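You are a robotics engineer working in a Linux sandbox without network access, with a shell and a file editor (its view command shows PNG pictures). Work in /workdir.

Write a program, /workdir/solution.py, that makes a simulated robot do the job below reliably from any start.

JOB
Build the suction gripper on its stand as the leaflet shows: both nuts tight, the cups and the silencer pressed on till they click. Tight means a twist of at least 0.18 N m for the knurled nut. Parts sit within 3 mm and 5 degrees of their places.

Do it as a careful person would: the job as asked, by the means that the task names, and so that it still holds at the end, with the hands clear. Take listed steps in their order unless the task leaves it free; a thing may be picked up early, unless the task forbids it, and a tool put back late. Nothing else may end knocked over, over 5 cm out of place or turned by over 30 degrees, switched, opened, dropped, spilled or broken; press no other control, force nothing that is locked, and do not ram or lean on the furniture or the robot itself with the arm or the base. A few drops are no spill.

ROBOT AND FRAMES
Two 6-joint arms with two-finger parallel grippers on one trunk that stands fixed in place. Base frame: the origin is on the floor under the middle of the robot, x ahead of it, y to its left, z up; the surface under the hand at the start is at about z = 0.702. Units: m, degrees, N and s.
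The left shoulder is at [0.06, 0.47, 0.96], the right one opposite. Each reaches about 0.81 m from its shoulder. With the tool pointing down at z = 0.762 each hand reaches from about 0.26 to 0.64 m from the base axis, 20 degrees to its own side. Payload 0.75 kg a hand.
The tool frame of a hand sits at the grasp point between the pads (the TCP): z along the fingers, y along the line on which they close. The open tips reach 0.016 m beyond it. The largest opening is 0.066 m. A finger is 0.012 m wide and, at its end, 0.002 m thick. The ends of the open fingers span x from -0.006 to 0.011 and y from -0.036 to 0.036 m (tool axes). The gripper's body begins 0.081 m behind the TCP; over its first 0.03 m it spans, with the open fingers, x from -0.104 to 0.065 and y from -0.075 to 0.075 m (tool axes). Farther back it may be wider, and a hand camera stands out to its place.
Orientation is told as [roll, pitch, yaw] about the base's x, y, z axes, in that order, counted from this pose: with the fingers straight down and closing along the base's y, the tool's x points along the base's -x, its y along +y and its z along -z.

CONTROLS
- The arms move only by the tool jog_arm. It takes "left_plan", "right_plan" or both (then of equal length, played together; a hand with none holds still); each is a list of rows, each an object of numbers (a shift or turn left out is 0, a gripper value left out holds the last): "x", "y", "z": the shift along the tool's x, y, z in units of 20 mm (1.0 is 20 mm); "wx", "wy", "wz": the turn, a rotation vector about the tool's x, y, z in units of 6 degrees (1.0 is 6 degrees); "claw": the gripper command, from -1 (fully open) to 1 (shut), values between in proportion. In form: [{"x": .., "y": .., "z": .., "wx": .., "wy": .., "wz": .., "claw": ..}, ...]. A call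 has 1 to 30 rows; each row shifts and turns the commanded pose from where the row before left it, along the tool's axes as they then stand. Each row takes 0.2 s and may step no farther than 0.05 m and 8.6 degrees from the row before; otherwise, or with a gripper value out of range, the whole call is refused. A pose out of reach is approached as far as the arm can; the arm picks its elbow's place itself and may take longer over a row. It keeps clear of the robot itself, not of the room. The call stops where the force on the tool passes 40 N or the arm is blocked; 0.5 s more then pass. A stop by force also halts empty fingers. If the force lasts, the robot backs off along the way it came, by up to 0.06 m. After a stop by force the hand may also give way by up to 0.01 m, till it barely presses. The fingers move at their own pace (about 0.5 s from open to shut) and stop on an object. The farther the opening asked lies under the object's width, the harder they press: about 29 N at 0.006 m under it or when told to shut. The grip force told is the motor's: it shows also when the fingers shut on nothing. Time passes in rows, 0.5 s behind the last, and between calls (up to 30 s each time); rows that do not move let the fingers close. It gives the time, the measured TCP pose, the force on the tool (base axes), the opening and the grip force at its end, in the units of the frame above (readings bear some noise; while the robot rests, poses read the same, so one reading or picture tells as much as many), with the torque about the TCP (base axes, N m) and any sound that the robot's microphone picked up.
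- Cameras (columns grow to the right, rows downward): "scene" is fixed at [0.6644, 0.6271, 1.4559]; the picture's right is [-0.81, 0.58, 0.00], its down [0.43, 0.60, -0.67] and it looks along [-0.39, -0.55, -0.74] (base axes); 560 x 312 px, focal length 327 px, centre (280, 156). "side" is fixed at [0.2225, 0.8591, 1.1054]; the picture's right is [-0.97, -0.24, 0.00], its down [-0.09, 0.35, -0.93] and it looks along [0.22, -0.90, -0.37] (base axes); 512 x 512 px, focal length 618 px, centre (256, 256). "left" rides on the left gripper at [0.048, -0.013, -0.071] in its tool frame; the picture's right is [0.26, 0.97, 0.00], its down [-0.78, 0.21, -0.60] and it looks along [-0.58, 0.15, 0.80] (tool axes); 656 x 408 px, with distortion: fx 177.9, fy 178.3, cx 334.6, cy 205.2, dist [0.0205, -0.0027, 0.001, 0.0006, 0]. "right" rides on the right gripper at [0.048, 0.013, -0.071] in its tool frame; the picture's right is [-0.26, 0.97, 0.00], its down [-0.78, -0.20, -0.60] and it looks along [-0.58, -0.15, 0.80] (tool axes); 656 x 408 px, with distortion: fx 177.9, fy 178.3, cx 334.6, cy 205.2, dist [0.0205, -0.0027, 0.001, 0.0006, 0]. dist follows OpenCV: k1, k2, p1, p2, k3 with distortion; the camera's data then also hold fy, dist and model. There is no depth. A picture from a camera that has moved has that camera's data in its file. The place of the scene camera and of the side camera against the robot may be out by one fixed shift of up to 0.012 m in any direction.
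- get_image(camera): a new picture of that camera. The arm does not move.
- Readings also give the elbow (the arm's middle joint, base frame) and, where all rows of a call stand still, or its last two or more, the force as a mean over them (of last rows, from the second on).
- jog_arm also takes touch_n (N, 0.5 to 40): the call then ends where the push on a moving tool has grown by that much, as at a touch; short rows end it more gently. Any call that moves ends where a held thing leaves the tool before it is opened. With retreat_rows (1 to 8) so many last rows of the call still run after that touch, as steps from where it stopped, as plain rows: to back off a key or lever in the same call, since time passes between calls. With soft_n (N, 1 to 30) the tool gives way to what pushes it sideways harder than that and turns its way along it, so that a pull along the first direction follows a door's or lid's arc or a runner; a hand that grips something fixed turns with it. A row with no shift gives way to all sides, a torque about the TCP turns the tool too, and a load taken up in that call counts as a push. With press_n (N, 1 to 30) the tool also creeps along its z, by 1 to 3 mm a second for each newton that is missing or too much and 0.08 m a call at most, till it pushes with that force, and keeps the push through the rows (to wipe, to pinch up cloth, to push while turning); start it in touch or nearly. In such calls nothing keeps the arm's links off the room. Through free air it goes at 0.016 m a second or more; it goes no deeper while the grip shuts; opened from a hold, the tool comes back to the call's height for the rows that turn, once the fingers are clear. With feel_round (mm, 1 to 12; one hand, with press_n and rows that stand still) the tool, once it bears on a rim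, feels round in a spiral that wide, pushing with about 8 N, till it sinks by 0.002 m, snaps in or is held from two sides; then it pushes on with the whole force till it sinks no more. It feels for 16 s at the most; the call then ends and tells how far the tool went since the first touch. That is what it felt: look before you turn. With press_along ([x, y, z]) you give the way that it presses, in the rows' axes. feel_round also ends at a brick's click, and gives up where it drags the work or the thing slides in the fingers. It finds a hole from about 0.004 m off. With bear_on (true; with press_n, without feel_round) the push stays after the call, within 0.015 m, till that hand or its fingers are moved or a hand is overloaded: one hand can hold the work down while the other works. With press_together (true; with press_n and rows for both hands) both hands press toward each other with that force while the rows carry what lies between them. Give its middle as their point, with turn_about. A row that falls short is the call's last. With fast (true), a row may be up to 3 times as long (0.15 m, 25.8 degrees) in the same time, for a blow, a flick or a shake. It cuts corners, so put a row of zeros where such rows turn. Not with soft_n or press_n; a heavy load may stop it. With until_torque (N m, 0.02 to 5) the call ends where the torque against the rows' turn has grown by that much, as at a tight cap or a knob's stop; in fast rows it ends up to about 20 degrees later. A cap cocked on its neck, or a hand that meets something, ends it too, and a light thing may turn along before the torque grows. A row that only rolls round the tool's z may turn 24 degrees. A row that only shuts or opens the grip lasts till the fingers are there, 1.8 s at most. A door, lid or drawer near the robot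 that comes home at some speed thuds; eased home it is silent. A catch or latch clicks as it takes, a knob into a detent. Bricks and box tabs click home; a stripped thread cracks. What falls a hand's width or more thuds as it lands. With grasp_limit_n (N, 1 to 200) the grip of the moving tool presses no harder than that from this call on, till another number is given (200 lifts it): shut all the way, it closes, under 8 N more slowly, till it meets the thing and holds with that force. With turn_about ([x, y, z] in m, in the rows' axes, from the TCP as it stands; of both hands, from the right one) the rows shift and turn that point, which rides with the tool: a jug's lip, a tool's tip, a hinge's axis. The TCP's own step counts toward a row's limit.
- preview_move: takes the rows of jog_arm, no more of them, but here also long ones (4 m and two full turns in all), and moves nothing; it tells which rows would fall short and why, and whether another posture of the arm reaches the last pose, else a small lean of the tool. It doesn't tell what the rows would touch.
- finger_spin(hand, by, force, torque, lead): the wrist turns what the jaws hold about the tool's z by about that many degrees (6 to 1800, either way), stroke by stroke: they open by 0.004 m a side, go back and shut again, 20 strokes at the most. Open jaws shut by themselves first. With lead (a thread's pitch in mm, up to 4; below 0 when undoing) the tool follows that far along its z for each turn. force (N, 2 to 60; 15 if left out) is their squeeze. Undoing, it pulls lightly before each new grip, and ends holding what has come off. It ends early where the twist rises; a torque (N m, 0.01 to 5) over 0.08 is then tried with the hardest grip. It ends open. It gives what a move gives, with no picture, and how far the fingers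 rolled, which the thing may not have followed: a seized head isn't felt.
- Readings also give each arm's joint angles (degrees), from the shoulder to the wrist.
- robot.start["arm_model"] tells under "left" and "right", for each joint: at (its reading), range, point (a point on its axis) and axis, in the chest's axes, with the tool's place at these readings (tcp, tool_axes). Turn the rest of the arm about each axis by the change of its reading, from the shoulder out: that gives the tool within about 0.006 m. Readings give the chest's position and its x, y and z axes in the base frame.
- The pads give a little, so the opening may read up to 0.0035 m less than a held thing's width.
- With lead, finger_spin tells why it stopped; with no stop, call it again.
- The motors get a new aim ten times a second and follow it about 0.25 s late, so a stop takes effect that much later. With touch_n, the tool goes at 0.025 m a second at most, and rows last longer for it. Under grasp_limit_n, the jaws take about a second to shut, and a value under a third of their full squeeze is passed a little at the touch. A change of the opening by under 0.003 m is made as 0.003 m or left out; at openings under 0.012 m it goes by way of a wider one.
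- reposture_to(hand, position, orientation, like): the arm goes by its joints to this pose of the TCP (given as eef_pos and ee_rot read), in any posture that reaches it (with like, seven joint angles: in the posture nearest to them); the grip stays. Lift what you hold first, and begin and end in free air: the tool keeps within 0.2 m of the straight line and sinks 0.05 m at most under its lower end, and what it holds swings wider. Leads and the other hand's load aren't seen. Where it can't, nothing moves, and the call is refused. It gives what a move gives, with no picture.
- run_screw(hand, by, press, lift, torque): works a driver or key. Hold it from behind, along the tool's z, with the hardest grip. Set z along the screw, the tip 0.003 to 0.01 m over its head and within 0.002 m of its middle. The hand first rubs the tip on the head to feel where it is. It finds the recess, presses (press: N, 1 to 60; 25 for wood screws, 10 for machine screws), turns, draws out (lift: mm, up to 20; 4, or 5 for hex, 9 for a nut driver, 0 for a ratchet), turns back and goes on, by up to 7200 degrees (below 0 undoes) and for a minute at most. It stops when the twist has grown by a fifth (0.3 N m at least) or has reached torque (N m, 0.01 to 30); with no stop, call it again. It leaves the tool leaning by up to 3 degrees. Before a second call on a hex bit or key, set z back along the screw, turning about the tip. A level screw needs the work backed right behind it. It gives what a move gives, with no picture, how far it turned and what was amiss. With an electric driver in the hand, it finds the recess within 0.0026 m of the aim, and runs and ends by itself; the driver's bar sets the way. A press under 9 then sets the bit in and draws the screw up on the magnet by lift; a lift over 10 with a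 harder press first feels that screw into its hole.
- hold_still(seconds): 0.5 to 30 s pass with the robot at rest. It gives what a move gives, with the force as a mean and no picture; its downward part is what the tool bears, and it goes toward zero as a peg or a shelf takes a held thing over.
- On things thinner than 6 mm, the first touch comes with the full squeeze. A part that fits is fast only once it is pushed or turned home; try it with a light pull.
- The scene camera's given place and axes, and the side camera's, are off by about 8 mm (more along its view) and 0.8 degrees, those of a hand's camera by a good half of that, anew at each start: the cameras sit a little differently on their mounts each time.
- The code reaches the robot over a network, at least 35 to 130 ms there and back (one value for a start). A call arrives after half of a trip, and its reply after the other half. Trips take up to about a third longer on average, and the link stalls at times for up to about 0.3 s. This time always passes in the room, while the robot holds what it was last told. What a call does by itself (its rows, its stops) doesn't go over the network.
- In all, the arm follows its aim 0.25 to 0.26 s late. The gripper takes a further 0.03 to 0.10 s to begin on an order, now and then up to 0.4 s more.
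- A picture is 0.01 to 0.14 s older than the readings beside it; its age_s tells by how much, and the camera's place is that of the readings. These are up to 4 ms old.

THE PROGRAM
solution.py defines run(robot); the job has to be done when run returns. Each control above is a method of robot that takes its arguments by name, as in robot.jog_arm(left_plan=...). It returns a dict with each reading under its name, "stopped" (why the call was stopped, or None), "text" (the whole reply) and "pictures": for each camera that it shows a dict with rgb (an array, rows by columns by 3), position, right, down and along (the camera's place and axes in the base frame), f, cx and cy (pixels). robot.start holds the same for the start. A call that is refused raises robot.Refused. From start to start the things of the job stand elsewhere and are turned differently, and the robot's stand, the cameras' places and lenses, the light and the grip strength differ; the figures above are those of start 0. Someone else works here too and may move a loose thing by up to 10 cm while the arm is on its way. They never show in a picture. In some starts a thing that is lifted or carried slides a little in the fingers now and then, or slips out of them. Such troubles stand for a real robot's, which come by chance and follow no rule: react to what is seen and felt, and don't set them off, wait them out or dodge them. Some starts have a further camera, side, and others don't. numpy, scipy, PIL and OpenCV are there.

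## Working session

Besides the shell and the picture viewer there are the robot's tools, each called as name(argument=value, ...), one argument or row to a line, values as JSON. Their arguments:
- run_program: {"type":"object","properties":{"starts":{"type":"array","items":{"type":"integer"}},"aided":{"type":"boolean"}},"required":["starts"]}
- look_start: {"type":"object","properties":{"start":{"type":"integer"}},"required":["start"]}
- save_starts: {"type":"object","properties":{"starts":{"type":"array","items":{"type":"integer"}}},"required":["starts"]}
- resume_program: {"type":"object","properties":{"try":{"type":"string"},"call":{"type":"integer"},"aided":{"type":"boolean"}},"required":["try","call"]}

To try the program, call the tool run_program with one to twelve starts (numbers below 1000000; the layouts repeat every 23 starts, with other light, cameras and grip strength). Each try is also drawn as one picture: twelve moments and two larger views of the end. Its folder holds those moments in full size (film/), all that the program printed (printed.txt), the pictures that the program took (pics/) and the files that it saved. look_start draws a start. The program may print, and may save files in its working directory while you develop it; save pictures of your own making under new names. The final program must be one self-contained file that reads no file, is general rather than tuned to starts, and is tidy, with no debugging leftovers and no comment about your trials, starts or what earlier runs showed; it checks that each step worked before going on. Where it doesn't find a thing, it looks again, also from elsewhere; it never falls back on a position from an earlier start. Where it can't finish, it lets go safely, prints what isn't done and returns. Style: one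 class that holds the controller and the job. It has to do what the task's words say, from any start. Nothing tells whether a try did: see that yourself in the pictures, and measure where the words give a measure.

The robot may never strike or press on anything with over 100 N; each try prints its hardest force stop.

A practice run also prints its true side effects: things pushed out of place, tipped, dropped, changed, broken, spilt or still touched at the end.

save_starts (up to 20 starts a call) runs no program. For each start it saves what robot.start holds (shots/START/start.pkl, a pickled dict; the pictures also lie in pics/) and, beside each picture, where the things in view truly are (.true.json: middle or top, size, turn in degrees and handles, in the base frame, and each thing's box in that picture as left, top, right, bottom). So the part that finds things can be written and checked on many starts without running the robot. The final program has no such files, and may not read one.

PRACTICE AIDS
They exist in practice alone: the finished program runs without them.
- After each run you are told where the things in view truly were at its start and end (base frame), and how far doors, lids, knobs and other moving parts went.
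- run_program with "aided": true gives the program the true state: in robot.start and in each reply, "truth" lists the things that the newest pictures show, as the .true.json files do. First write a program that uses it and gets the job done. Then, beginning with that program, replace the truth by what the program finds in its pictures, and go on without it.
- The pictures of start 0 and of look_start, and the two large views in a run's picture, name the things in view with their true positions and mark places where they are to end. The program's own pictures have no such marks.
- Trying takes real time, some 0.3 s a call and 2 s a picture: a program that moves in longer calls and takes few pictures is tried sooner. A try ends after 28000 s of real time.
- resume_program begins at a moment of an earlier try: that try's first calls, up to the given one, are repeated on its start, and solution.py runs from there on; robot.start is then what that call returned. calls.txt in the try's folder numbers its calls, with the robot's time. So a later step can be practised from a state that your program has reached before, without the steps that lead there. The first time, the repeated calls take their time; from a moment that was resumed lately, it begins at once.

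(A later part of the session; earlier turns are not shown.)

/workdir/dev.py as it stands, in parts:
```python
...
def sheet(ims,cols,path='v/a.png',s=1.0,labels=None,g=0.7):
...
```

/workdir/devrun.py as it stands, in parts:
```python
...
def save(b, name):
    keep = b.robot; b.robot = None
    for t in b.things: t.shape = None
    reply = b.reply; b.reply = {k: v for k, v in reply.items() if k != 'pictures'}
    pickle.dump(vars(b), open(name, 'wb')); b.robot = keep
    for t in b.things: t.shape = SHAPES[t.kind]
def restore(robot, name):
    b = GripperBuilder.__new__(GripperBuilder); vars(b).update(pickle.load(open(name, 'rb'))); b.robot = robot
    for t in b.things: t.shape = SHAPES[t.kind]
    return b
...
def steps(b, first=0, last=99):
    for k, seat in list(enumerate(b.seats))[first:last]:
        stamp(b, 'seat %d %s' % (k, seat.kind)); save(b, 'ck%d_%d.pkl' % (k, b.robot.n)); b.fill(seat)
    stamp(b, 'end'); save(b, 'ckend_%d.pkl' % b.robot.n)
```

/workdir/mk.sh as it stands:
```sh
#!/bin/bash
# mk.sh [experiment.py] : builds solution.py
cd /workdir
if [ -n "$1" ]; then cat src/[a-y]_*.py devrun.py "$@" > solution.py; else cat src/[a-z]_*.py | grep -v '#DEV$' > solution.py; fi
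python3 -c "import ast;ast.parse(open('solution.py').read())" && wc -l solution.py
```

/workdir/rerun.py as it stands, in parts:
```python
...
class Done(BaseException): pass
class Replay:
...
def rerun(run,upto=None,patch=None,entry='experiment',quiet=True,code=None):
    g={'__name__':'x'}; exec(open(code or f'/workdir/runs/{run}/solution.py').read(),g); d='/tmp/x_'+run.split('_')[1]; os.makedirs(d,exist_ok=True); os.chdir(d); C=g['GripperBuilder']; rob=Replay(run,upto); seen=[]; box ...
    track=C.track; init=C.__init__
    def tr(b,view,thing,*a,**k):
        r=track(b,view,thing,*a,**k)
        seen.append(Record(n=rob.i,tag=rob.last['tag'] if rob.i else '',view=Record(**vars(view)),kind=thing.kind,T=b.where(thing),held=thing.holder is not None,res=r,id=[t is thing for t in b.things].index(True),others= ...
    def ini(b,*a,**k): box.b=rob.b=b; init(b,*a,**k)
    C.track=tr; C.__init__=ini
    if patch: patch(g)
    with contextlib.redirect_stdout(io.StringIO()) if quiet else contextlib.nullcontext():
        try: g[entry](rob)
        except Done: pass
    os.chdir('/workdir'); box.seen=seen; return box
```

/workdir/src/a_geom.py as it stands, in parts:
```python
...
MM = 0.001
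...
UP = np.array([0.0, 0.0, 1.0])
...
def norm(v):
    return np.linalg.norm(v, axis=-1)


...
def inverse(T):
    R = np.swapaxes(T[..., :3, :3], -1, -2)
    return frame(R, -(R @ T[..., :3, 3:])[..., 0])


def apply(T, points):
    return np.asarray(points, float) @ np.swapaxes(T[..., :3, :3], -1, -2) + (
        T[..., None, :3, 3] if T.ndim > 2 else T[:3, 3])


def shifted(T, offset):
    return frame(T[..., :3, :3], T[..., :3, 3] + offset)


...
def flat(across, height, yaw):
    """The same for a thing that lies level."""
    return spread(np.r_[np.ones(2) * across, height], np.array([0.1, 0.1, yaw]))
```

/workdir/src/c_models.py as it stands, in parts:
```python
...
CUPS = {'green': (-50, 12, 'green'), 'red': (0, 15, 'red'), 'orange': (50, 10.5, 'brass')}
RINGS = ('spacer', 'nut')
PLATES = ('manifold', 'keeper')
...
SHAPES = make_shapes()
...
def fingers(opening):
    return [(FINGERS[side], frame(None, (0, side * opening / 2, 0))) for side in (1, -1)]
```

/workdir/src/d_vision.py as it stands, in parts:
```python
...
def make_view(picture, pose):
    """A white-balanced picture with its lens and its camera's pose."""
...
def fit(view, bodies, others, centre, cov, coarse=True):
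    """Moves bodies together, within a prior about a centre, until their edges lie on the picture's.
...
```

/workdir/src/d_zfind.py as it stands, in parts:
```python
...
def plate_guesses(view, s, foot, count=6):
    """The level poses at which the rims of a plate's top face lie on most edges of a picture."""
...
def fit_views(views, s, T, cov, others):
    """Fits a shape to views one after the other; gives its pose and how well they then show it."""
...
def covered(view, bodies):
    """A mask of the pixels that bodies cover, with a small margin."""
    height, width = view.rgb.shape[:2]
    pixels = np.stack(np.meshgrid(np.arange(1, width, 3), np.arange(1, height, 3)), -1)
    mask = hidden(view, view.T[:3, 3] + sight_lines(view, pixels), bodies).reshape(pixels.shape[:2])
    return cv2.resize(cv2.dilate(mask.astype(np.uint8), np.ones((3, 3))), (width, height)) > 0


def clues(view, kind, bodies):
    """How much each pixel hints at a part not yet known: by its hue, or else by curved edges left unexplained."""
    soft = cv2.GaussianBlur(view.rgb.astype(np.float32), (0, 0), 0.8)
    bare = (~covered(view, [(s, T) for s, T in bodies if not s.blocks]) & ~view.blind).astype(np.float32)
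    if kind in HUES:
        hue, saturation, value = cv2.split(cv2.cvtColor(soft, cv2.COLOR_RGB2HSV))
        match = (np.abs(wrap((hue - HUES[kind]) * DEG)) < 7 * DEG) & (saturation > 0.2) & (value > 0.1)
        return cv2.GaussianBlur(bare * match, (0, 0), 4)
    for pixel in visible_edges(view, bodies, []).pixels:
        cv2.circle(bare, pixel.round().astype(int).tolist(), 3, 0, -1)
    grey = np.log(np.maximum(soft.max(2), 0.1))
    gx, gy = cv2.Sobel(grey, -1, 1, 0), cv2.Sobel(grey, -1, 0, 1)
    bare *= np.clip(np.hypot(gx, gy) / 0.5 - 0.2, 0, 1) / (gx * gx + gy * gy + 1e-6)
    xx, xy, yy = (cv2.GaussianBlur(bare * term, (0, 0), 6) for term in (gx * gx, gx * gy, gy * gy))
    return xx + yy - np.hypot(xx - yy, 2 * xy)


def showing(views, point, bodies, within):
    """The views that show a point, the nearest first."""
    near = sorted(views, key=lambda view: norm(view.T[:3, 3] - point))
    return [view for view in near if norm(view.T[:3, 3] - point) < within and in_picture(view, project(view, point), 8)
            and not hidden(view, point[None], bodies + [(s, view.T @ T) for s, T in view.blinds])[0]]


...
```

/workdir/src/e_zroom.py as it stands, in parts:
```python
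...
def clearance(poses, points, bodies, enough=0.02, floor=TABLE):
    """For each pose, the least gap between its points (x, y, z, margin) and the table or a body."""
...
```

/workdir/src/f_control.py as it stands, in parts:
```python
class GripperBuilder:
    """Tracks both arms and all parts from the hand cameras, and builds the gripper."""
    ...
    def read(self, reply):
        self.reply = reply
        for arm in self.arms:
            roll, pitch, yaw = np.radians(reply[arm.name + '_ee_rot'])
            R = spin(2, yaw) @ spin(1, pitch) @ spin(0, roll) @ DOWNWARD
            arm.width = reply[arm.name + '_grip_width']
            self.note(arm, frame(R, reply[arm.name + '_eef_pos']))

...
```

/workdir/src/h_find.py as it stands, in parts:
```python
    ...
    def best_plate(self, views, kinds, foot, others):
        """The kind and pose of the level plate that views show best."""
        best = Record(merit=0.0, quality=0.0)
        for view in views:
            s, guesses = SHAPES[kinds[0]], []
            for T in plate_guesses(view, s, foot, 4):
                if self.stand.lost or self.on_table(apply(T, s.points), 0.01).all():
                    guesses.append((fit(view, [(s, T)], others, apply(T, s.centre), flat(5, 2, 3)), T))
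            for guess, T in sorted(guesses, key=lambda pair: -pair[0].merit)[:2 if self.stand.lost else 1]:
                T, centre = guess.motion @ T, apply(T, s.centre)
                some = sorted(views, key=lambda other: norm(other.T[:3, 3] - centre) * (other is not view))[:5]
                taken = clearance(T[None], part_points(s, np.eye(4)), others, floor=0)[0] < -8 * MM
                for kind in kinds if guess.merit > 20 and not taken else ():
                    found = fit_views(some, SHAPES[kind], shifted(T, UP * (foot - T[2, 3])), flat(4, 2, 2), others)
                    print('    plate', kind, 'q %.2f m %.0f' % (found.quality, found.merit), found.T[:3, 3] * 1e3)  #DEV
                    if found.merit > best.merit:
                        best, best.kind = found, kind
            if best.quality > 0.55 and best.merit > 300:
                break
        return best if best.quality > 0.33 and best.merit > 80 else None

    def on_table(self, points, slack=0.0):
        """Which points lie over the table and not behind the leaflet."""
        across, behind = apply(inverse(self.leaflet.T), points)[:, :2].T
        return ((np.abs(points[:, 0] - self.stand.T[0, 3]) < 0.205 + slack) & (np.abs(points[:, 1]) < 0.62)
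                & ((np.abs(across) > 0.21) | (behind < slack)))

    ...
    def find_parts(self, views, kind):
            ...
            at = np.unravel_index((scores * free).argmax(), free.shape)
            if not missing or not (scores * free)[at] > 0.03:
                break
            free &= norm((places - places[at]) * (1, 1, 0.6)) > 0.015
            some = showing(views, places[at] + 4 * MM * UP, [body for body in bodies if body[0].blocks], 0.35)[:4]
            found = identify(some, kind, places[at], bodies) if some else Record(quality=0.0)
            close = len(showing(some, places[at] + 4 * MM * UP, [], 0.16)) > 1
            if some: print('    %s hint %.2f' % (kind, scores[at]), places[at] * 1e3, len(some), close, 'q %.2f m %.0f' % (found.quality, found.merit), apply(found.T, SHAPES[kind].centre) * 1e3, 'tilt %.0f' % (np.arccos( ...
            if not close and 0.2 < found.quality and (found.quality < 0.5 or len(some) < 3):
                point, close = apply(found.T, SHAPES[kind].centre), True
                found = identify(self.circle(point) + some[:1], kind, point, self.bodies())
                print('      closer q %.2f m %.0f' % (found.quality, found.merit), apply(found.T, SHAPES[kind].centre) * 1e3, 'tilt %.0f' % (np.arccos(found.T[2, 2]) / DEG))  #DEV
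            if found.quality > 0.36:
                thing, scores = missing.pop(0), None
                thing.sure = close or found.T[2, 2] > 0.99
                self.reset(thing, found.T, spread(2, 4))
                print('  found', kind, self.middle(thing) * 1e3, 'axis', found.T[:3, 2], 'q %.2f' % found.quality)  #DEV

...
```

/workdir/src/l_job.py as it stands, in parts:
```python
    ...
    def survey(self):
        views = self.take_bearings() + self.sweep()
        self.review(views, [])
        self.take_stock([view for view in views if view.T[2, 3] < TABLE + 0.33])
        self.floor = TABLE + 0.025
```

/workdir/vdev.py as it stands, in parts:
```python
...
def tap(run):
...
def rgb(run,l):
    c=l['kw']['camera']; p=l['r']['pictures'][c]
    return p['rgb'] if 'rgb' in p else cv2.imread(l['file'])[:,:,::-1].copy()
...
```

```bash
cd /workdir; python3 - <<'E'
import re
p='src/h_find.py'; s=open(p).read()
old=s[s.index("        best = Record(merit=0.0, quality=0.0)\n"):s.index("    def on_table(")]
new='''        best, s, plates = Record(merit=0.0, quality=0.0), SHAPES[kinds[0]], [body for body in others if body[0].blocks]
        for view in views:
            guesses = [T for T in plate_guesses(view, s, foot, 12) if self.on_table(apply(T, s.points), 0.01).all()
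                       and clearance(T[None], np.r_[s.centre, 0][None], plates, floor=0)[0] > 0.015]
            guesses = [(fit(view, [(s, T)], others, apply(T, s.centre), flat(5, 2, 3)), T) for T in guesses[:4]]
            for guess, T in sorted(guesses, key=lambda pair: -pair[0].merit)[:1]:
                T, centre = guess.motion @ T, apply(T, s.centre)
                some = sorted(views, key=lambda other: norm(other.T[:3, 3] - centre) * (other is not view))[:5]
                for kind in kinds if guess.merit > 20 else ():
                    found = fit_views(some, SHAPES[kind], shifted(T, UP * (foot - T[2, 3])), flat(4, 2, 2), others)
                    found.merit *= np.exp(-((found.T[2, 3] - foot) / (5 * MM)) ** 2)
                    print('    plate', kind, 'q %.2f m %.0f' % (found.quality, found.merit), found.T[:3, 3] * 1e3)  #DEV
                    if found.merit > best.merit:
                        best, best.kind = found, kind
            if best.quality > 0.55 and best.merit > 250:
                break
        return best if best.quality > 0.33 and best.merit > 80 else None

'''
s=s.replace(old,new)
s=s.replace("if found.quality > 0.36:","if found.quality > 0.45:")
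s=s.replace("(found.quality < 0.5 or len(some) < 3)","(found.quality < 0.6 or len(some) < 3)")
open(p,'w').write(s)
p='src/d_zfind.py'; s=open(p).read()
s=s.replace("""    bare = (~covered(view, [(s, T) for s, T in bodies if not s.blocks]) & ~view.blind).astype(np.float32)
""","""    known = [(s, T) for s, T in bodies if not s.blocks or s is SHAPES['leaflet']]
    bare = (~covered(view, known) & ~view.blind).astype(np.float32)
""")
open(p,'w').write(s)
E
cat >> devrun.py <<'E'
_stock = GripperBuilder.take_stock
def take_stock(b, views):
    if hasattr(b.robot, 'n'):
        b._views = [Record(**{k: v for k, v in vars(view).items() if k not in ('rgb', 'blind', 'blinds')}) for view in views]
        save(b, 'stock_%d.pkl' % b.robot.n); del b._views
    _stock(b, views)
GripperBuilder.take_stock = take_stock
E
cat > stock.py <<'E'
# offline take_stock on the views of a logged try:  python3 stock.py RUN [k]
from vdev import *
def load(run,k=0):
    st,L=tap(run); f=sorted(glob.glob(f'/workdir/runs/{run}/stock_*.pkl'),key=lambda f:int(f.split('_')[-1][:-4]))[k]
    b=GripperBuilder.__new__(GripperBuilder); vars(b).update(pickle.load(open(f,'rb'))); b.robot=None
    for t in b.things: t.shape=SHAPES[t.kind]
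    for v in b._views:
        l=[l for l in L if l['n']==v.n]
        p=dict(l[0]['r']['pictures'][v.arm.name],rgb=rgb(run,l[0])) if l and l[0]['name']=='get_image' else st['pictures'][v.arm.name]
        v.rgb=make_view(p,None).rgb; v.blinds=[(s,inverse(v.arm.mount)@T) for s,T in fingers(v.width)]
    b.circle=lambda point,*a,**k: (print('      (circle)'),showing(b._views,point,[],0.35)[:3])[1]
    return b,b._views
if __name__=='__main__':
    b,V=load(sys.argv[1],int(sys.argv[2]) if len(sys.argv)>2 else 0); t=time.time(); b.take_stock(V); print('missing',[t.kind for t in b.things if t.lost],'cpu',time.time()-t)
E
cat > /tmp/conv.py <<'E'
import sys; sys.path.insert(0,'/workdir')
from rerun import *
import shutil
for run in sys.argv[1:]:
    def patch(g):
        C=g['GripperBuilder']
        def ts(b,views):
            b._views=[g['Record'](**{k:v for k,v in vars(view).items() if k not in('rgb','blind','blinds')}) for view in views]
            g['save'](b,f'/workdir/runs/{run}/stock_1.pkl'); raise Done()
        C.take_stock=ts
    Replay.n=property(lambda s:s.i)
    rerun(run,patch=patch)
E
python3 /tmp/conv.py 014_start7 014_start9 014_start10; for s in 7 10; do python3 stock.py 014_start$s > /tmp/s$s.txt 2>&1 & done; wait; for s in 7 10; do grep -v '^      \(manif\|keeper\)' /tmp/s$s.txt | grep -v 'found \(red\|orange\|green\|stem\|sil\)' | cut -c1-130; done
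```

```text
    plate manifold q 0.39 m 204 [ 536.07 -284.9   703.69]
    plate manifold q 0.77 m 301 [477.4  151.61 702.18]
  found manifold [497.55 156.58 729.35] 8.057364075961273
    plate keeper q 0.85 m 496 [ 536.67 -285.66  717.27]
  found keeper [ 536.64 -284.76  721.45] -2.7654685872567057
    plate rack q 0.29 m 81 [624.43  35.71 704.62]
    plate board q 0.23 m 80 [627.31  30.28 703.2 ]
    plate rack q 0.09 m 18 [ 512.13 -211.24  704.22]
    plate board q 0.04 m 7 [ 494.87 -226.38  702.31]
    plate rack q 0.37 m 52 [ 497.51 -438.91  696.5 ]
    plate board q 0.38 m 165 [ 498.28 -438.6   703.29]
    plate rack q -0.02 m -2 [ 403.52 -161.23  697.01]
    plate board q -0.02 m -7 [ 403.66 -161.23  703.6 ]
    plate rack q 0.07 m 20 [403.   -20.93 701.68]
    plate board q 0.08 m 13 [400.86 -26.02 705.71]
    plate rack q 0.51 m 89 [529.52 288.15 702.12]
    plate board q 0.53 m 11 [529.76 288.16 709.23]
    plate rack q 0.72 m 109 [ 557.38 -417.49  696.62]
    plate board q 0.82 m 388 [ 560.24 -417.4   703.07]
  found board [ 560.26 -417.39  714.07] 18.72359562583086
    plate rack q 0.29 m 81 [624.43  35.71 704.62]
    plate rack q 0.09 m 18 [ 512.13 -211.24  704.22]
    plate rack q -0.02 m -2 [ 403.52 -161.23  697.01]
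    plate rack q 0.07 m 20 [403.   -20.93 701.68]
    plate rack q 0.51 m 89 [529.52 288.15 702.12]
    plate rack q -0.01 m -1 [408.63 317.5  699.65]
    plate rack q 0.55 m 82 [522.66 288.47 702.1 ]
    plate rack q 0.58 m 121 [521.83 288.36 701.43]
    plate rack q 0.61 m 126 [522.49 288.35 701.88]
    plate rack q 0.60 m 127 [522.27 288.15 701.71]
    plate rack q 0.58 m 116 [522.1  288.81 701.58]
    plate rack q 0.62 m 128 [522.56 288.73 702.07]
    plate rack q 0.52 m 79 [522.26 288.53 701.59]
    plate rack q 0.32 m 69 [390.88  -4.34 702.72]
    plate rack q 0.35 m 31 [478.33  34.27 696.47]
  found rack [522.56 288.72 714.07] 1.7916070494173533
    red hint 0.86 [ 582. -192.  729.] 4 True q 0.18 m 53 [ 587.39 -195.41  721.43] tilt 30
    red hint 0.85 [ 586. -208.  729.] 4 True q 0.78 m 227 [ 586.04 -198.62  718.71] tilt 0
    red hint 0.72 [ 374. -408.  729.] 4 False q 0.31 m 140 [ 368.38 -401.98  735.53] tilt 171
      (circle)
      closer q 0.81 m 257 [ 368.87 -402.58  719.2 ] tilt 1
    orange hint 0.81 [590. -76. 729.] 4 True q 0.62 m 321 [589.91 -77.43 723.07] tilt 90
    orange hint 0.80 [ 442. -184.  710.] 4 False q 0.90 m 424 [ 440.91 -186.41  712.19] tilt 87
    stem hint 0.81 [522. 264. 766.] 4 True q 0.76 m 364 [523.39 263.79 744.42] tilt 0
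    stem hint 0.74 [422. 312. 740.] 4 False q 0.66 m 284 [421.18 309.18 744.5 ] tilt 0
    stem hint 0.72 [474. 312. 729.] 4 False q 0.76 m 287 [471.   310.72 744.54] tilt 0
    stem hint 0.70 [518. 312. 729.] 4 False q 0.74 m 251 [521.03 312.19 744.41] tilt 0
    stem hint 0.68 [422. 260. 729.] 4 False q 0.75 m 360 [422.4  260.99 744.25] tilt 0
    stem hint 0.47 [470. 260. 740.] 4 False q 0.83 m 358 [473.1  262.73 745.37] tilt 0
    silencer hint 0.69 [638. 372. 710.] 4 False q 0.85 m 476 [638.23 381.73 709.95] tilt 92
    green hint 0.76 [ 602. -408.  729.] 4 False q 0.75 m 387 [ 602.19 -408.24  730.59] tilt 86
    green hint 0.74 [ 422. -220.  719.] 4 False q 0.67 m 322 [ 422.06 -218.07  714.74] tilt 87
    spacer hint 0.30 [ 450. -136.  710.] 4 False q 0.04 m 12 [ 450.04 -136.17  712.55] tilt 94
    spacer hint 0.28 [ 466. -132.  710.] 4 False q 0.06 m 17 [ 451.74 -129.73  710.75] tilt 89
    spacer hint 0.27 [ 366. -292.  710.] 4 False q 0.12 m 41 [ 370.72 -286.64  706.39] tilt 5
    spacer hint 0.27 [566. 264. 729.] 4 False q 1.01 m 278 [573.11 265.78 732.12] tilt 0
  found spacer [573.11 265.78 732.12] axis [-0. -0.  1.] q 1.01
    spacer hint 0.26 [ 382. -292.  719.] 4 False q 0.10 m 36 [ 376.56 -286.99  708.59] tilt 99
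    spacer hint 0.25 [ 366. -276.  710.] 4 False q 0.32 m 110 [ 373.06 -283.89  709.73] tilt 120
      (circle)
      closer q 0.13 m 46 [ 375.55 -290.    710.35] tilt 101
    spacer hint 0.25 [566. 316. 729.] 4 False q 0.97 m 240 [571.56 313.92 732.34] tilt 0
  found spacer [571.56 313.92 732.34] axis [ 0. -0.  1.] q 0.97
    nut hint 0.30 [ 450. -136.  710.] 4 False q 0.68 m 319 [ 457.64 -134.59  707.92] tilt 2
  found nut [ 457.64 -134.59  707.92] axis [0.04 0.01 1.  ] q 0.68
    nut hint 0.27 [ 366. -292.  710.] 4 False q 0.71 m 327 [ 373.76 -284.25  709.17] tilt 3
  found nut [ 373.76 -284.25  709.17] axis [-0.01  0.05  1.  ] q 0.71
missing [] cpu 75.50513696670532
    plate manifold q 0.99 m 816 [386.65 117.38 703.11]
  found manifold [406.14 122.65 729.55] 18.800323481205847
    plate keeper q 0.99 m 619 [ 465.04 -334.89  717.66]
  found keeper [ 464.04 -335.21  721.6 ] -3.2014555740538015
    plate rack q 0.46 m 142 [513.41 283.85 702.93]
    plate board q 0.45 m 25 [512.95 283.68 708.64]
    plate rack q 0.17 m 49 [433.79 189.54 703.  ]
    plate board q 0.21 m 9 [434.22 189.81 708.84]
    plate rack q 0.73 m 381 [433.69 278.28 702.48]
    plate board q 0.72 m 50 [433.59 277.89 709.17]
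  found rack [433.67 278.29 714.48] 4.370930176663672
    plate board q 0.89 m 327 [ 440.61 -431.66  703.39]
  found board [ 440.6  -431.65  714.39] -0.48705186208829443
    red hint 0.89 [ 474. -148.  740.] 4 True q 0.77 m 239 [ 473.12 -149.73  728.69] tilt 1
    red hint 0.71 [ 274. -360.  729.] 4 False q 0.65 m 233 [ 269.38 -357.56  718.82] tilt 1
    orange hint 0.86 [ 430. -164.  719.] 4 False q 0.68 m 287 [ 431.43 -164.95  723.01] tilt 88
    orange hint 0.69 [ 278. -184.  719.] 4 False q 0.71 m 321 [ 268.75 -188.51  711.38] tilt 87
    stem hint 0.76 [382. 296. 740.] 4 True q 0.73 m 361 [381.44 298.37 744.87] tilt 0
    stem hint 0.74 [386. 252. 740.] 4 False q 0.74 m 370 [385.68 250.45 745.45] tilt 0
    stem hint 0.68 [334. 296. 740.] 4 False q 0.73 m 347 [332.02 295.11 745.72] tilt 0
    stem hint 0.64 [434. 300. 740.] 4 True q 0.73 m 310 [431.81 302.05 745.09] tilt 0
    stem hint 0.61 [338. 248. 752.] 4 False q 0.76 m 316 [336.26 246.96 745.3 ] tilt 0
    stem hint 0.58 [438. 252. 740.] 4 False q 0.79 m 336 [436.04 253.71 745.09] tilt 0
    silencer hint 0.53 [650. 244. 710.] 4 False q 0.83 m 416 [632.48 244.46 711.47] tilt 93
    green hint 0.65 [ 298. -456.  719.] 3 False q 0.68 m 249 [ 305.3  -454.78  721.66] tilt 118
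    green hint 0.58 [ 266. -268.  719.] 4 False q 0.48 m 180 [ 254.06 -273.9   714.02] tilt 88
      (circle)
      closer q 0.51 m 205 [ 254.03 -273.82  713.95] tilt 86
    spacer hint 0.31 [ 402. -252.  710.] 4 False q 0.34 m 115 [ 405.03 -252.67  719.38] tilt 94
      (circle)
      closer q 0.44 m 146 [ 405.22 -252.44  720.08] tilt 94
    spacer hint 0.30 [482. 308. 740.] 4 False q 0.98 m 269 [481.79 305.91 733.21] tilt 1
  found spacer [481.79 305.91 733.21] axis [ 0.   -0.01  1.  ] q 0.98
    spacer hint 0.28 [482. 256. 729.] 4 False q 0.96 m 259 [485.65 257.76 733.41] tilt 0
  found spacer [485.65 257.76 733.41] axis [ 0.   -0.01  1.  ] q 0.96
    nut hint 0.31 [ 402. -252.  710.] 4 False q 0.48 m 177 [ 400.53 -252.57  715.53] tilt 89
      (circle)
      closer q 0.54 m 189 [ 400.77 -252.51  715.09] tilt 89
  found nut [ 400.77 -252.51  715.09] axis [0.03 1.   0.02] q 0.54
    nut hint 0.23 [ 342. -176.  710.] 4 False q 0.73 m 307 [ 335.27 -180.44  709.23] tilt 2
  found nut [ 335.27 -180.44  709.23] axis [-0.04 -0.01  1.  ] q 0.73
missing [] cpu 57.16609287261963
```

```bash
cd /workdir; python3 - <<'E'
p='src/h_find.py'; s=open(p).read()
s=s.replace("if found.quality > 0.45:","if found.quality > (0.6 if kind == 'spacer' else 0.45):")
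s=s.replace("return best if best.quality > 0.33 and best.merit > 80 else None","return best if best.quality > 0.45 and best.merit > 70 else None")
open(p,'w').write(s)
p='src/c_models.py'; s=open(p).read()
s=s.replace("RINGS = ('spacer', 'nut')","RINGS = ('nut', 'spacer')")
open(p,'w').write(s)
E
cat > e12.py <<'E'
def experiment(robot):
    b=GripperBuilder(robot); b.survey(); steps(b,0,3)
E
./mk.sh e12.py; cat fake.py | head -50; cat > lg.sh <<'E'
#!/bin/bash
# lg.sh RUN [from-pattern] : condensed log
sed -n "/${2:-== seat}/,\$p" /workdir/runs/$1/log.txt | sed 's/np.float64//g; s/  */ /g; s/\[ /[/g; s/ \]/]/g' | cut -c1-${W:-190}
E
chmod +x lg.sh
```

```text
1695 solution.py
# kinematic stand-in, only to catch coding errors
from vdev import *
class Fake:
    class Refused(Exception): pass
    def __init__(s,n):
        s.start=pickle.load(open(f'/workdir/shots/{n}/start.pkl','rb')); s.start['truth']=truth(n); s.T={h:rpose(s.start,h) for h in('left','right')}; s.w={h:.066 for h in s.T}
    def reply(s):
        from scipy.spatial.transform import Rotation as Rot
        r=dict(stopped=None,text='',time_s=0)
        for h,sd in(('left',1),('right',-1)):
            T=s.T[h]; q=joint_angles(np.array([.06,.47*sd,.96]),T)*[-sd,1,1,-sd,1,-sd]/DEG
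            r.update({h+'_eef_pos':T[:3,3].copy(),h+'_ee_rot':Rot.from_matrix(T[:3,:3]@DOWNWARD).as_euler('xyz',True),h+'_joint angles':np.insert(q,2,0),h+'_grip_width':s.w[h],h+'_wrist_force':[0,0,0],h+'_moment':[0,0,0],h+'_grip_force':0})
        return r
    def jog_arm(s,**kw):
        for h in s.T:
            for r in kw.get(h+'_plan',[]):
                d=np.array([r.get(k,0) for k in('x','y','z')])*.02; w=np.array([r.get(k,0) for k in('wx','wy','wz')])*6*DEG
                assert norm(d)<=.05 and norm(w)<=8.6*DEG,(d,w); s.T[h]=s.T[h]@frame(rotation(w),d); s.w[h]=(1-r['claw'])*.033
        return s.reply()
    def get_image(s,camera):
        p=dict(s.start['pictures'][camera]); C=s.T[camera]@inverse(rpose(s.start,camera))@camera_pose(p)
        p.update(position=C[:3,3],right=C[:3,0],down=C[:3,1],along=C[:3,2]); return dict(pictures={camera:p})
if __name__=='__main__':
    os.chdir('/tmp'); g={}; exec(open('/workdir/solution.py').read(),g)
    for n in map(int,sys.argv[1:]): os.makedirs(f'/tmp/x_start{n}',exist_ok=True); os.chdir(f'/tmp/x_start{n}'); g['run'](Fake(n%23))
```

run_program(
  starts=[10,9],
  aided=true,
)

```text
start 10: the program ran to its end; ended at 837 s after 440 calls; force stops 0; side effects: sg cup5 is still touched; picture: runs/015_start10/film.png
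truly, at the start (base frame, m): gripper manifold middle [0.401, 0.123, 0.729], turned 19.0 degrees; keeper plate middle [0.462, -0.333, 0.72], turned -3.0 degrees; suction stem middle [0.327, 0.295, 0.745], turned -86.0 degrees; suction stem middle [0.331, 0.247, 0.745], turned -86.0 degrees; suction stem middle [0.377, 0.299, 0.745], turned -86.0 degrees; suction stem middle [0.381, 0.251, 0.745], turned -86.0 degrees; suction stem middle [0.427, 0.303, 0.745], turned -86.0 degrees; suction stem middle [0.431, 0.255, 0.745], turned -86.0 degrees; spacer middle [0.477, 0.307, 0.733], turned -86.0 degrees; spacer middle [0.48, 0.259, 0.733], turned -86.0 degrees; green suction cup middle [0.252, -0.274, 0.713], turned 163.0 degrees; green suction cup middle [0.304, -0.454, 0.72], turned -180.0 degrees; red suction cup middle [0.469, -0.148, 0.728], turned -92.0 degrees; red suction cup middle [0.268, -0.358, 0.718], turned 33.0 degrees; orange suction cup middle [0.266, -0.189, 0.712], turned 165.0 degrees; orange suction cup middle [0.427, -0.164, 0.722], turned -19.0 degrees
truly, at the end (base frame, m): gripper manifold middle [0.401, 0.123, 0.729], turned 19.0 degrees; keeper plate middle [0.462, -0.333, 0.72], turned -3.0 degrees; suction stem middle [0.327, 0.295, 0.745], turned -86.0 degrees; suction stem middle [0.331, 0.247, 0.745], turned -86.0 degrees; suction stem middle [0.377, 0.299, 0.745], turned -86.0 degrees; suction stem middle [0.381, 0.251, 0.745], turned -86.0 degrees; suction stem middle [0.427, 0.303, 0.745], turned -86.0 degrees; suction stem middle [0.431, 0.255, 0.745], turned -86.0 degrees; spacer middle [0.477, 0.307, 0.733], turned -86.0 degrees; spacer middle [0.48, 0.259, 0.733], turned -86.0 degrees; green suction cup middle [0.252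, -0.274, 0.713], turned 163.0 degrees; green suction cup middle [0.304, -0.454, 0.72], turned -180.0 degrees; red suction cup middle [0.443, -0.517, 0.716], turned 48.0 degrees; red suction cup middle [0.268, -0.358, 0.718], turned 33.0 degrees; orange suction cup middle [0.266, -0.189, 0.712], turned 165.0 degrees; orange suction cup middle [0.432, -0.162, 0.723], turned 147.0 degrees
or thing in self.in_the_way(seat)):
           ~~~~~~~~~~~~~~^^^^^^^
  File "solution.py", line 1582, in set_aside
    return self.carry(thing, seat, aside=True)
           ~~~~~~~~~~^^^^^^^^^^^^^^^^^^^^^^^^^
  File "solution.py", line 1469, in carry
    self.take(leg)
    ~~~~~~~~~^^^^^
  File "solution.py", line 1432, in take
    raise RuntimeError('a grasp missed')
RuntimeError: a grasp missed

calls 440 real 1078 cpu 175

start 9: the program ran to its end; ended at 539 s after 288 calls; force stops 0; side effects: none; picture: runs/015_start9/film.png
truly, at the start (base frame, m): gripper manifold middle [0.282, 0.158, 0.729], turned 96.0 degrees; keeper plate middle [0.386, -0.174, 0.72], turned 0.0 degrees; suction stem middle [0.267, 0.397, 0.745], turned -90.0 degrees; suction stem middle [0.266, 0.349, 0.745], turned -90.0 degrees; suction stem middle [0.317, 0.397, 0.745], turned -90.0 degrees; suction stem middle [0.316, 0.349, 0.745], turned -90.0 degrees; suction stem middle [0.367, 0.397, 0.745], turned -90.0 degrees; suction stem middle [0.366, 0.349, 0.745], turned -90.0 degrees; spacer middle [0.417, 0.397, 0.733], turned -90.0 degrees; spacer middle [0.416, 0.349, 0.733], turned -90.0 degrees; green suction cup middle [0.253, -0.255, 0.713], turned -89.0 degrees; green suction cup middle [0.335, -0.038, 0.713], turned 165.0 degrees; red suction cup middle [0.453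, -0.108, 0.718], turned 16.0 degrees; red suction cup middle [0.364, -0.327, 0.734], turned -89.0 degrees; orange suction cup middle [0.391, -0.215, 0.712], turned -105.0 degrees; orange suction cup middle [0.414, -0.326, 0.734], turned -89.0 degrees
truly, at the end (base frame, m): gripper manifold middle [0.405, 0.05, 0.759], turned -90.0 degrees; keeper plate middle [0.386, -0.174, 0.72], turned 0.0 degrees; suction stem middle [0.267, 0.397, 0.745], turned -90.0 degrees; suction stem middle [0.266, 0.349, 0.745], turned -90.0 degrees; suction stem middle [0.317, 0.397, 0.745], turned -90.0 degrees; suction stem middle [0.316, 0.349, 0.745], turned -90.0 degrees; suction stem middle [0.389, 0.12, 0.773], turned 30.0 degrees; suction stem middle [0.423, 0.12, 0.773], turned 119.0 degrees; spacer middle [0.417, 0.397, 0.733], turned -90.0 degrees; spacer middle [0.416, 0.349, 0.733], turned -90.0 degrees; green suction cup middle [0.253, -0.255, 0.713], turned -89.0 degrees; green suction cup middle [0.335, -0.038, 0.713], turned 165.0 degrees; red suction cup middle [0.491, -0.427, 0.718], turned 104.0 degrees; red suction cup middle [0.364, -0.327, 0.734], turned -89.0 degrees; orange suction cup middle [0.391, -0.215, 0.712], turned -105.0 degrees; orange suction cup middle [0.414, -0.326, 0.734], turned -89.0 degrees
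calls 288 real 741 cpu 112
```

```bash
cd /workdir; ./lg.sh 015_start9 | grep -v '^ \(stand\|keeper\|manifold\) [0-9]' | grep -v '^ #' | head -120
```

```text
== seat 0 manifold call 112 t 249 cpu 78
 route red [455.56 -111.78 717.81] 5.3 right beta 0 h 17 (array([278.6, -20. , 702.]), array([0., 0., 1.]))
 red 1.00/62 q1.07 [-0.3 0.1 0.4 -1.1 1.1 -0.]
 red 1.00/63 q1.00 [0. -0. -0.1 -0.3 -0.2 0.]
 shut red miss [-0.47 -0.02 1.71 -0.02 0.08 0.21] w 18.5
 SETBACK a grasp missed ["right joints allow a turn about the tool's z of: [30.0, -310.0]"]
 seek red stage 0 [455.42 -111.78 718.16]
 red hint 0.68 [450. -116. 766.] 3 True q 0.18 m 46 [453.72 -120.11 763.29] tilt 1
 red hint 0.60 [462. -120. 752.] 3 True q 0.17 m 41 [455.04 -121.48 763.55] tilt 1
 red hint 0.60 [458. -132. 766.] 2 True q 0.10 m 17 [458.73 -125.48 762.53] tilt 29
 red hint 0.46 [462. -100. 740.] 3 True q -0.06 m -21 [460.85 -107.92 756.83] tilt 63
 red hint 0.43 [434. -128. 782.] 2 True q 0.34 m 58 [452.28 -117.65 765.32] tilt 11
 seek red stage 1 [455.42 -111.78 718.16]
 manifold BAD 0.66/19 q0.18 [0.3 0.3 0.4 0.1 -0.1 0.]
 red hint 0.56 [450. -116. 766.] 4 True q 0.08 m 27 [453.72 -120.11 763.29] tilt 1
 red hint 0.49 [462. -120. 752.] 4 True q 0.07 m 22 [455.04 -121.48 763.55] tilt 1
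 red hint 0.46 [458. -132. 766.] 3 True q 0.03 m 7 [458.73 -125.48 762.53] tilt 29
 red hint 0.43 [354. -20. 782.] 1 False q 0.32 m 27 [372.95 -32.21 800.1] tilt 47
 closer q -0.18 m -69 [386.39 -36.88 799.68] tilt 47
 seek red stage 2 [455.42 -111.78 718.16]
 manifold BAD 1.00/17 q1.05 [-0.8 0.5 0.1 0.1 0.1 0.]
 stand BAD 0.59/57 q0.50 [0.1 0.1 0.2 -0. 0. -0.]
 SHORT path 3
 red hint 0.36 [458. -128. 782.] 4 True q -0.10 m -39 [452.9 -130.6 766.28] tilt 61
 red hint 0.35 [458. -120. 752.] 4 True q 0.06 m 20 [454.62 -120.98 763.64] tilt 1
 red hint 0.35 [298. -444. 710.] 4 False q -0.14 m -63 [297.2 -445.92 714.48] tilt 8
 red hint 0.35 [302. -428. 710.] 4 False q -0.18 m -76 [305. -433.07 716.89] tilt 75
 red hint 0.34 [518. -500. 782.] 1 False q 0.41 m 40 [509.97 -498.09 791.1] tilt 13
 closer q -0.09 m -32 [510.53 -492.33 821.4] tilt 6
 SETBACK a part (red) was not found ["right joints allow a turn about the tool's z of: [60.0, -290.0]"]
 route manifold [286.48 155.42 729.71] 1.9 left beta 10 h 13 seat
 shut manifold miss [0.5 -0.93 -1.36 0.03 0.13 0.28] w 55.9
 route manifold held 1.0 left beta 10 h 12 seat
 stand BAD 1.00/18 q0.98 [0.1 -0. -0. -0. -0. -0.]
 hover [-0.16 0.99 20.78 0.06 0.34 -0.04]
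 RUB manifold 0 landed [-0.08 -0.82 -4.07 -0.34 0.45 0.08] pushed [-0.39 -0.38 -10.27 -0.22 0.52 -0.01] [-5.2, 3.2, -2.6] ["left joints allow a turn about the tool's z of: [120.0, -220.0]"]
 home [0.25 -0.34 1.09 -0.22 0.31 0.04] [-4.4, 5.8, 1.5] ["left joints allow a turn about the tool's z of: [120.0, -220.0]"]
 CHECK manifold q 0.89 [0.13 0.17 0.81 0.22 0.01 0.02]
== seat 1 stem call 237 t 467 cpu 106
 route stem [372.19 345.92 746.44] 1.6 left beta 10 h 48 seat
 route stem [322.39 344.78 746.19] 1.6 left beta 10 h 48 seat
 route stem [322.84 392.96 746.52] 1.6 left beta 10 h 48 seat
 route stem [372.37 393.33 747.91] 1.6 left beta 10 h 48 seat
 route stem [272.13 394.25 746.89] 2.1 left beta 20 h 48 seat
 route stem [272.46 345.35 746.09] 1.9 left beta 20 h 48 seat
 route stem [372.19 345.92 746.44] 1.6 left beta 10 h 48 seat
 stem 0.99/114 q0.93 [0.5 -0.8 0.5 0.1 -0.4 -0.]
 stem 0.99/118 q0.94 [0.2 0.1 0.4 -0.1 0. 0.]
 shut stem miss [0.23 -0.1 0.69 -0.14 -0.06 0.01] w 10.7
 stem 0.96/76 q0.96 [-0.1 0.1 0. -0. 0.5 0.]
 route stem held 1.1 left beta 10 h 49 seat
 stem 0.91/79 q0.85 [0. -0. -0.1 -0.2 -0.1 -0.]
 stem 0.89/77 q0.87 [-0. -0. 0. 0.1 0.1 -0.]
 stem 0.95/89 q0.90 [0.4 -0.3 -1.1 1.1 1.6 0.1]
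 hover [-1.46 1.02 21.26 1.34 1.88 0.1]
 RUB stem 0 landed [-0.24 0.22 -5.77 0.66 0.57 -0.58] pushed [0.05 0.28 -11.18 0.68 0.56 -0.55] [0.7, -0.2, 2.2] ["left joints allow a turn about the tool's z of: [170.0, -180.0]"]
 home [0.83 -0.48 -0.47 0.55 0.41 -0.61] [-1.9, 1.9, 6.2] ["left joints allow a turn about the tool's z of: [170.0, -180.0]"]
 stem 0.99/73 q0.89 [-0.2 0.2 0.3 -0. 0.2 0.]
 CHECK stem q 0.71 [0.3 -0.26 1.14 -0.32 -0.49 -0.]
== seat 2 stem call 263 t 505 cpu 109
 route stem [322.39 344.78 746.19] 1.6 left beta 10 h 48 seat
 route stem [322.84 392.96 746.52] 1.6 left beta 10 h 48 seat
 route stem [372.37 393.33 747.91] 1.6 left beta 10 h 48 seat
 route stem [272.13 394.25 746.89] 2.1 left beta 0 h 48 seat
 route stem [272.46 345.35 746.09] 1.9 left beta 20 h 48 seat
 route stem [372.37 393.33 747.91] 1.6 left beta 10 h 48 seat
 stem 0.98/112 q0.96 [0.9 -0. -0.5 -0. 0.1 -0.]
 stem 0.98/110 q0.92 [-0.3 -0. -0.7 0.5 -0.4 -0.]
 shut stem miss [0.65 -0.44 -0.74 0.12 0.2 -0.3] w 10.7
 stem 0.94/79 q0.92 [-0.2 -0.4 1.1 -0.2 -0.1 -0.]
 route stem held 1.1 left beta 10 h 46 seat
 stem 0.86/80 q0.87 [-0.1 0.1 -0. -0.1 -0.3 -0.]
 stem 0.85/77 q0.82 [0.1 0. -0.2 -0. 0.2 -0.]
 stem 0.83/77 q0.82 [0.2 0. -0.1 -0.1 0. 0.]
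 hover [3. 0.11 23.26 -0.1 -0.23 0.32]
 RUB stem 0 landed [0.9 0.38 -4.61 0.18 0.35 0.24] pushed [0.61 0.48 -10.82 0.26 0.52 0.26] [1.0, -0.9, 1.5] ["left joints allow a turn about the tool's z of: [210.0, -140.0]"]
 home [1.42 0.53 0.15 0.25 0.41 0.3] [-1.5, 1.2, 8.4] ["left joints allow a turn about the tool's z of: [210.0, -140.0]"]
 stem 0.98/64 q0.89 [-0.1 0. -0.2 -0.1 0.6 0.]
 CHECK stem q 0.66 [0.3 0.04 -0.28 0.02 0.04 -0.]
== end call 288 t 539 cpu 112
```

```bash
cd /workdir; ./lg.sh 015_start10 | grep -v '^ \(stand\|keeper\|manifold\) ' | grep -v '^ #\|hint' | head -70
```

```text
== seat 0 manifold call 90 t 198 cpu 64
 route red [472.83 -150.07 728.3] 5.3 right beta 0 h 17 (array([309.2, -120. , 702.]), array([0., 0., 1.]))
 red 1.00/62 q0.92 [0.1 0.1 0.2 0.5 -1.1 -0.]
 red 0.98/61 q0.89 [0. -0.2 -0.1 -0.6 -0.2 0.]
 shut red miss [-0.21 -0.03 -0.15 -0.06 0.06 0.03] w 18.1
 SETBACK a grasp missed ["right joints allow a turn about the tool's z of: [200.0, -140.0]"]
 seek red stage 0 [472.87 -150.06 728.46]
 seek red stage 1 [472.87 -150.06 728.46]
 seek red stage 2 [472.87 -150.06 728.46]
 closer q -0.13 m -38 [577.02 -492.21 806.96] tilt 27
 closer q -0.07 m -21 [559.94 -498.29 794.53] tilt 12
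 SETBACK a part (red) was not found ["right joints allow a turn about the tool's z of: [140.0, -210.0]"]
 seek orange stage 0 [431.18 -165.35 722.75]
 found orange [430.48 -165.33 722.37] axis [-0.5 -0.87 0.06] q 0.75
 route orange [430.48 -165.33 722.37] 7.8 right beta -90 h 17 (array([329.08, -24. , 712.5]), array([-0., -1., 0.]))
 orange 0.96/113 q0.85 [0.2 -0.1 0.3 -2.7 1.5 -0.6]
 orange 0.99/116 q0.85 [-0.1 -0. 0.6 0.1 -0. 0.1]
 shut orange miss [-0.48 -0. -0.25 -0.07 -0.24 0.2] w 12.7
 SETBACK a grasp missed ["right joints allow a turn about the tool's z of: [180.0, -160.0]"]
 seek orange stage 0 [430.61 -165.46 723.26]
 closer q -0.07 m -28 [447.54 -318.31 766.68] tilt 172
 closer q -0.15 m -57 [456.31 -311.65 771.39] tilt 167
 closer q -0.10 m -43 [446.68 -360.55 756.55] tilt 166
 closer q -0.15 m -55 [457.4 -302.98 776.64] tilt 167
 closer q -0.20 m -73 [444.54 -385.81 759.97] tilt 2
 found orange [430.19 -164.94 722.71] axis [-0.51 -0.86 0.05] q 0.75
 route orange [430.19 -164.94 722.71] 7.9 right beta 90 h 17 (array([301.36, -106.14, 712.5]), array([0.5 , -0.87, 0.]))
 orange 0.98/113 q0.88 [0.2 -0.1 -1.3 3.6 -2.2 -0.7]
 orange 0.99/115 q0.81 [-0.2 0.1 0.1 -1. 0.6 -0.1]
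 shut orange miss [0.23 -0.38 -0.86 -0.15 -0.24 -0.21] w 12.7
 SETBACK a grasp missed ["right joints allow a turn about the tool's z of: [20.0, -330.0]"]
 seek orange stage 0 [430.23 -164.89 721.64]
 found orange [433.44 -165.41 722.44] axis [-0.54 -0.84 0.06] q 0.76
 route orange [433.44 -165.41 722.44] 7.7 right beta -90 h 17 (array([329.37, -24. , 712.5]), array([-0., -1., 0.]))
 orange 0.98/120 q0.87 [0.1 0.1 0.6 -2.7 1.7 -0.5]
 orange 0.98/117 q0.86 [0.1 0. -0. 0.4 -0.3 0.2]
 shut orange miss [0.32 0.12 0.09 -0.31 0.05 0.09] w 12.4
 SETBACK a grasp missed ["right joints allow a turn about the tool's z of: [190.0, -160.0]"]
 seek orange stage 0 [433.61 -165.25 722.95]
 closer q -0.07 m -31 [448.65 -322.29 766.55] tilt 174
 closer q -0.20 m -77 [445.11 -377.61 763.64] tilt 3
 found orange [433.29 -166. 722.56] axis [-0.55 -0.84 0.04] q 0.75
 route orange [433.29 -166. 722.56] 7.8 right beta -90 h 17 (array([329.35, -24. , 712.5]), array([-0., -1., 0.]))
 orange 0.97/115 q0.88 [0.1 0.1 0.4 -2.9 1.9 -0.2]
 orange 0.98/116 q0.87 [0. -0. 0.1 0.1 0.1 0.4]
 shut orange miss [-0.58 1.53 -0.26 -0.02 -0.18 -0.3] w 12.7
 SETBACK a grasp missed ["right joints allow a turn about the tool's z of: [190.0, -150.0]"]
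 seek orange stage 0 [433.37 -165.93 723.03]
 found orange [435.82 -164.29 722.11] axis [-0.54 -0.84 0.05] q 0.75
 route orange [435.82 -164.29 722.11] 7.8 right beta -90 h 17 (array([329.28, -24. , 712.5]), array([-0., -1., 0.]))
 orange 1.00/120 q0.88 [0.4 0.2 0.3 -2.9 1.8 -0.6]
 orange 0.98/116 q0.84 [-0.3 0. 1. 0.4 -0.2 0.3]
 shut orange miss [0.74 -1.76 0.16 0.11 0.01 0.12] w 12.4
 SETBACK a grasp missed ["right joints allow a turn about the tool's z of: [180.0, -160.0]"]
 seek orange stage 0 [435.84 -164.05 723.44]
 closer q -0.06 m -27 [450.01 -323.62 767.11] tilt 173
 closer q -0.11 m -46 [458.67 -338.88 763.82] tilt 177
 closer q -0.14 m -57 [444.32 -381.82 763.93] tilt 153
 closer q -0.20 m -84 [440.96 -361.92 745.42] tilt 168
 found orange [434.65 -162.56 722.83] axis [-0.55 -0.83 0.05] q 0.76
 route orange [434.65 -162.56 722.83] 7.6 right beta -90 h 17 (array([329.41, -24. , 712.5]), array([-0., -1., 0.]))
 orange 0.97/117 q0.86 [-0. 0.3 0.2 -2.8 1.9 -0.4]
 orange 0.97/116 q0.86 [0.2 0. -0.1 0.6 -0.4 0.1]
 shut orange miss [0.13 1.79 0.34 -0.14 0.08 0.06] w 12.4
 SETBACK a grasp missed ["right joints allow a turn about the tool's z of: [180.0, -160.0]"]
 seek orange stage 0 [434.79 -162.23 722.95]
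 closer q -0.05 m -22 [450.01 -321.86 767.72] tilt 169
 closer q -0.14 m -52 [457.73 -307.65 776.39] tilt 166
 closer q -0.10 m -43 [448.31 -357.8 758.44] tilt 167
 closer q -0.11 m -50 [446.77 -361.71 756.65] tilt 168
```

```bash
cd /workdir; ./lg.sh 015_start9 | grep -n '#1[12]\|shut red' | head; cat show.py; python3 - <<'E'
from vdev import *
st,L=tap('015_start9')
for l in L[112:135]:
    r=l['r']; print(l['n'],l['name'], r.get('right_grip_width'), r.get('right_grip_force'), r.get('right_wrist_force'))
E
```

```text
3: #115 right [455.31 -117.15 772.13]
7: #117 right [455.77 -116.79 751.99]
11: shut red miss [-0.47 -0.02 1.71 -0.02 0.08 0.21] w 18.5
14: #127 right [451.64 -123.89 777.93]
17: #129 right [450.59 -115.18 779.03]
from vdev import *
def show(run,tags,s=.8,cols=3,sl=slice(None),crop=None):
    L=[l for l in tap(run)[1] if l['name']=='get_image' and (tags is None or l['tag'] in tags)][sl]
    ims=[rgb(run,l) for l in L]
    if crop: ims=[i[crop[1]:crop[3],crop[0]:crop[2]] for i in ims]
    sheet(ims,cols,s=s,labels=[f"{l.get('n',i)} {l['tag']}" for i,l in enumerate(L)],g=.8)
if __name__=='__main__': eval('show('+sys.argv[1]+')')
113 jog_arm 0.046 0.0 [-1.6, -2.0, 0.5]
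114 jog_arm 0.046 0.1 [-5.0, -3.3, 1.3]
115 get_image None None None
116 jog_arm 0.046 0.0 [-4.3, -4.8, 1.7]
117 get_image None None None
118 jog_arm 0.046 0.1 [-4.2, -4.7, 0.9]
119 jog_arm 0.046 0.1 [4.5, 4.2, -3.3]
120 jog_arm 0.046 0.1 [1.9, 2.1, -1.9]
121 jog_arm 0.046 0.1 [-1.1, -1.0, -1.7]
122 jog_arm 0.0185 27.4 [5.0, 3.2, 0.4]
123 jog_arm 0.0285 0.0 [0.9, 0.1, -1.6]
124 jog_arm 0.0286 0.6 [2.7, 3.0, -2.6]
125 jog_arm 0.0286 0.2 [0.5, 0.2, -2.5]
126 jog_arm 0.0286 0.5 [5.2, 4.5, -2.4]
127 get_image None None None
128 jog_arm 0.0286 0.5 [4.2, 2.9, -1.8]
129 get_image None None None
130 jog_arm 0.0286 1.0 [-4.1, -1.9, 1.8]
131 get_image None None None
132 jog_arm 0.0286 0.2 [-3.5, -5.3, 0.8]
133 get_image None None None
134 jog_arm 0.0286 0.5 [-4.6, -3.4, 0.8]
135 get_image None None None
```

```bash
cd /workdir; python3 - <<'E'
from vdev import *
st,L=tap('015_start9'); ims=[rgb('015_start9',l)[90:300,200:460] for l in L if l['n'] in(115,117,127,129)]
st,L=tap('015_start10'); G=[l for l in L if l['name']=='get_image' and l['n']>90][:3]; ims+=[rgb('015_start10',l)[90:300,200:460] for l in G]
sheet(ims,4,s=1.4,g=.8)
E
```

```text
(no output)
```

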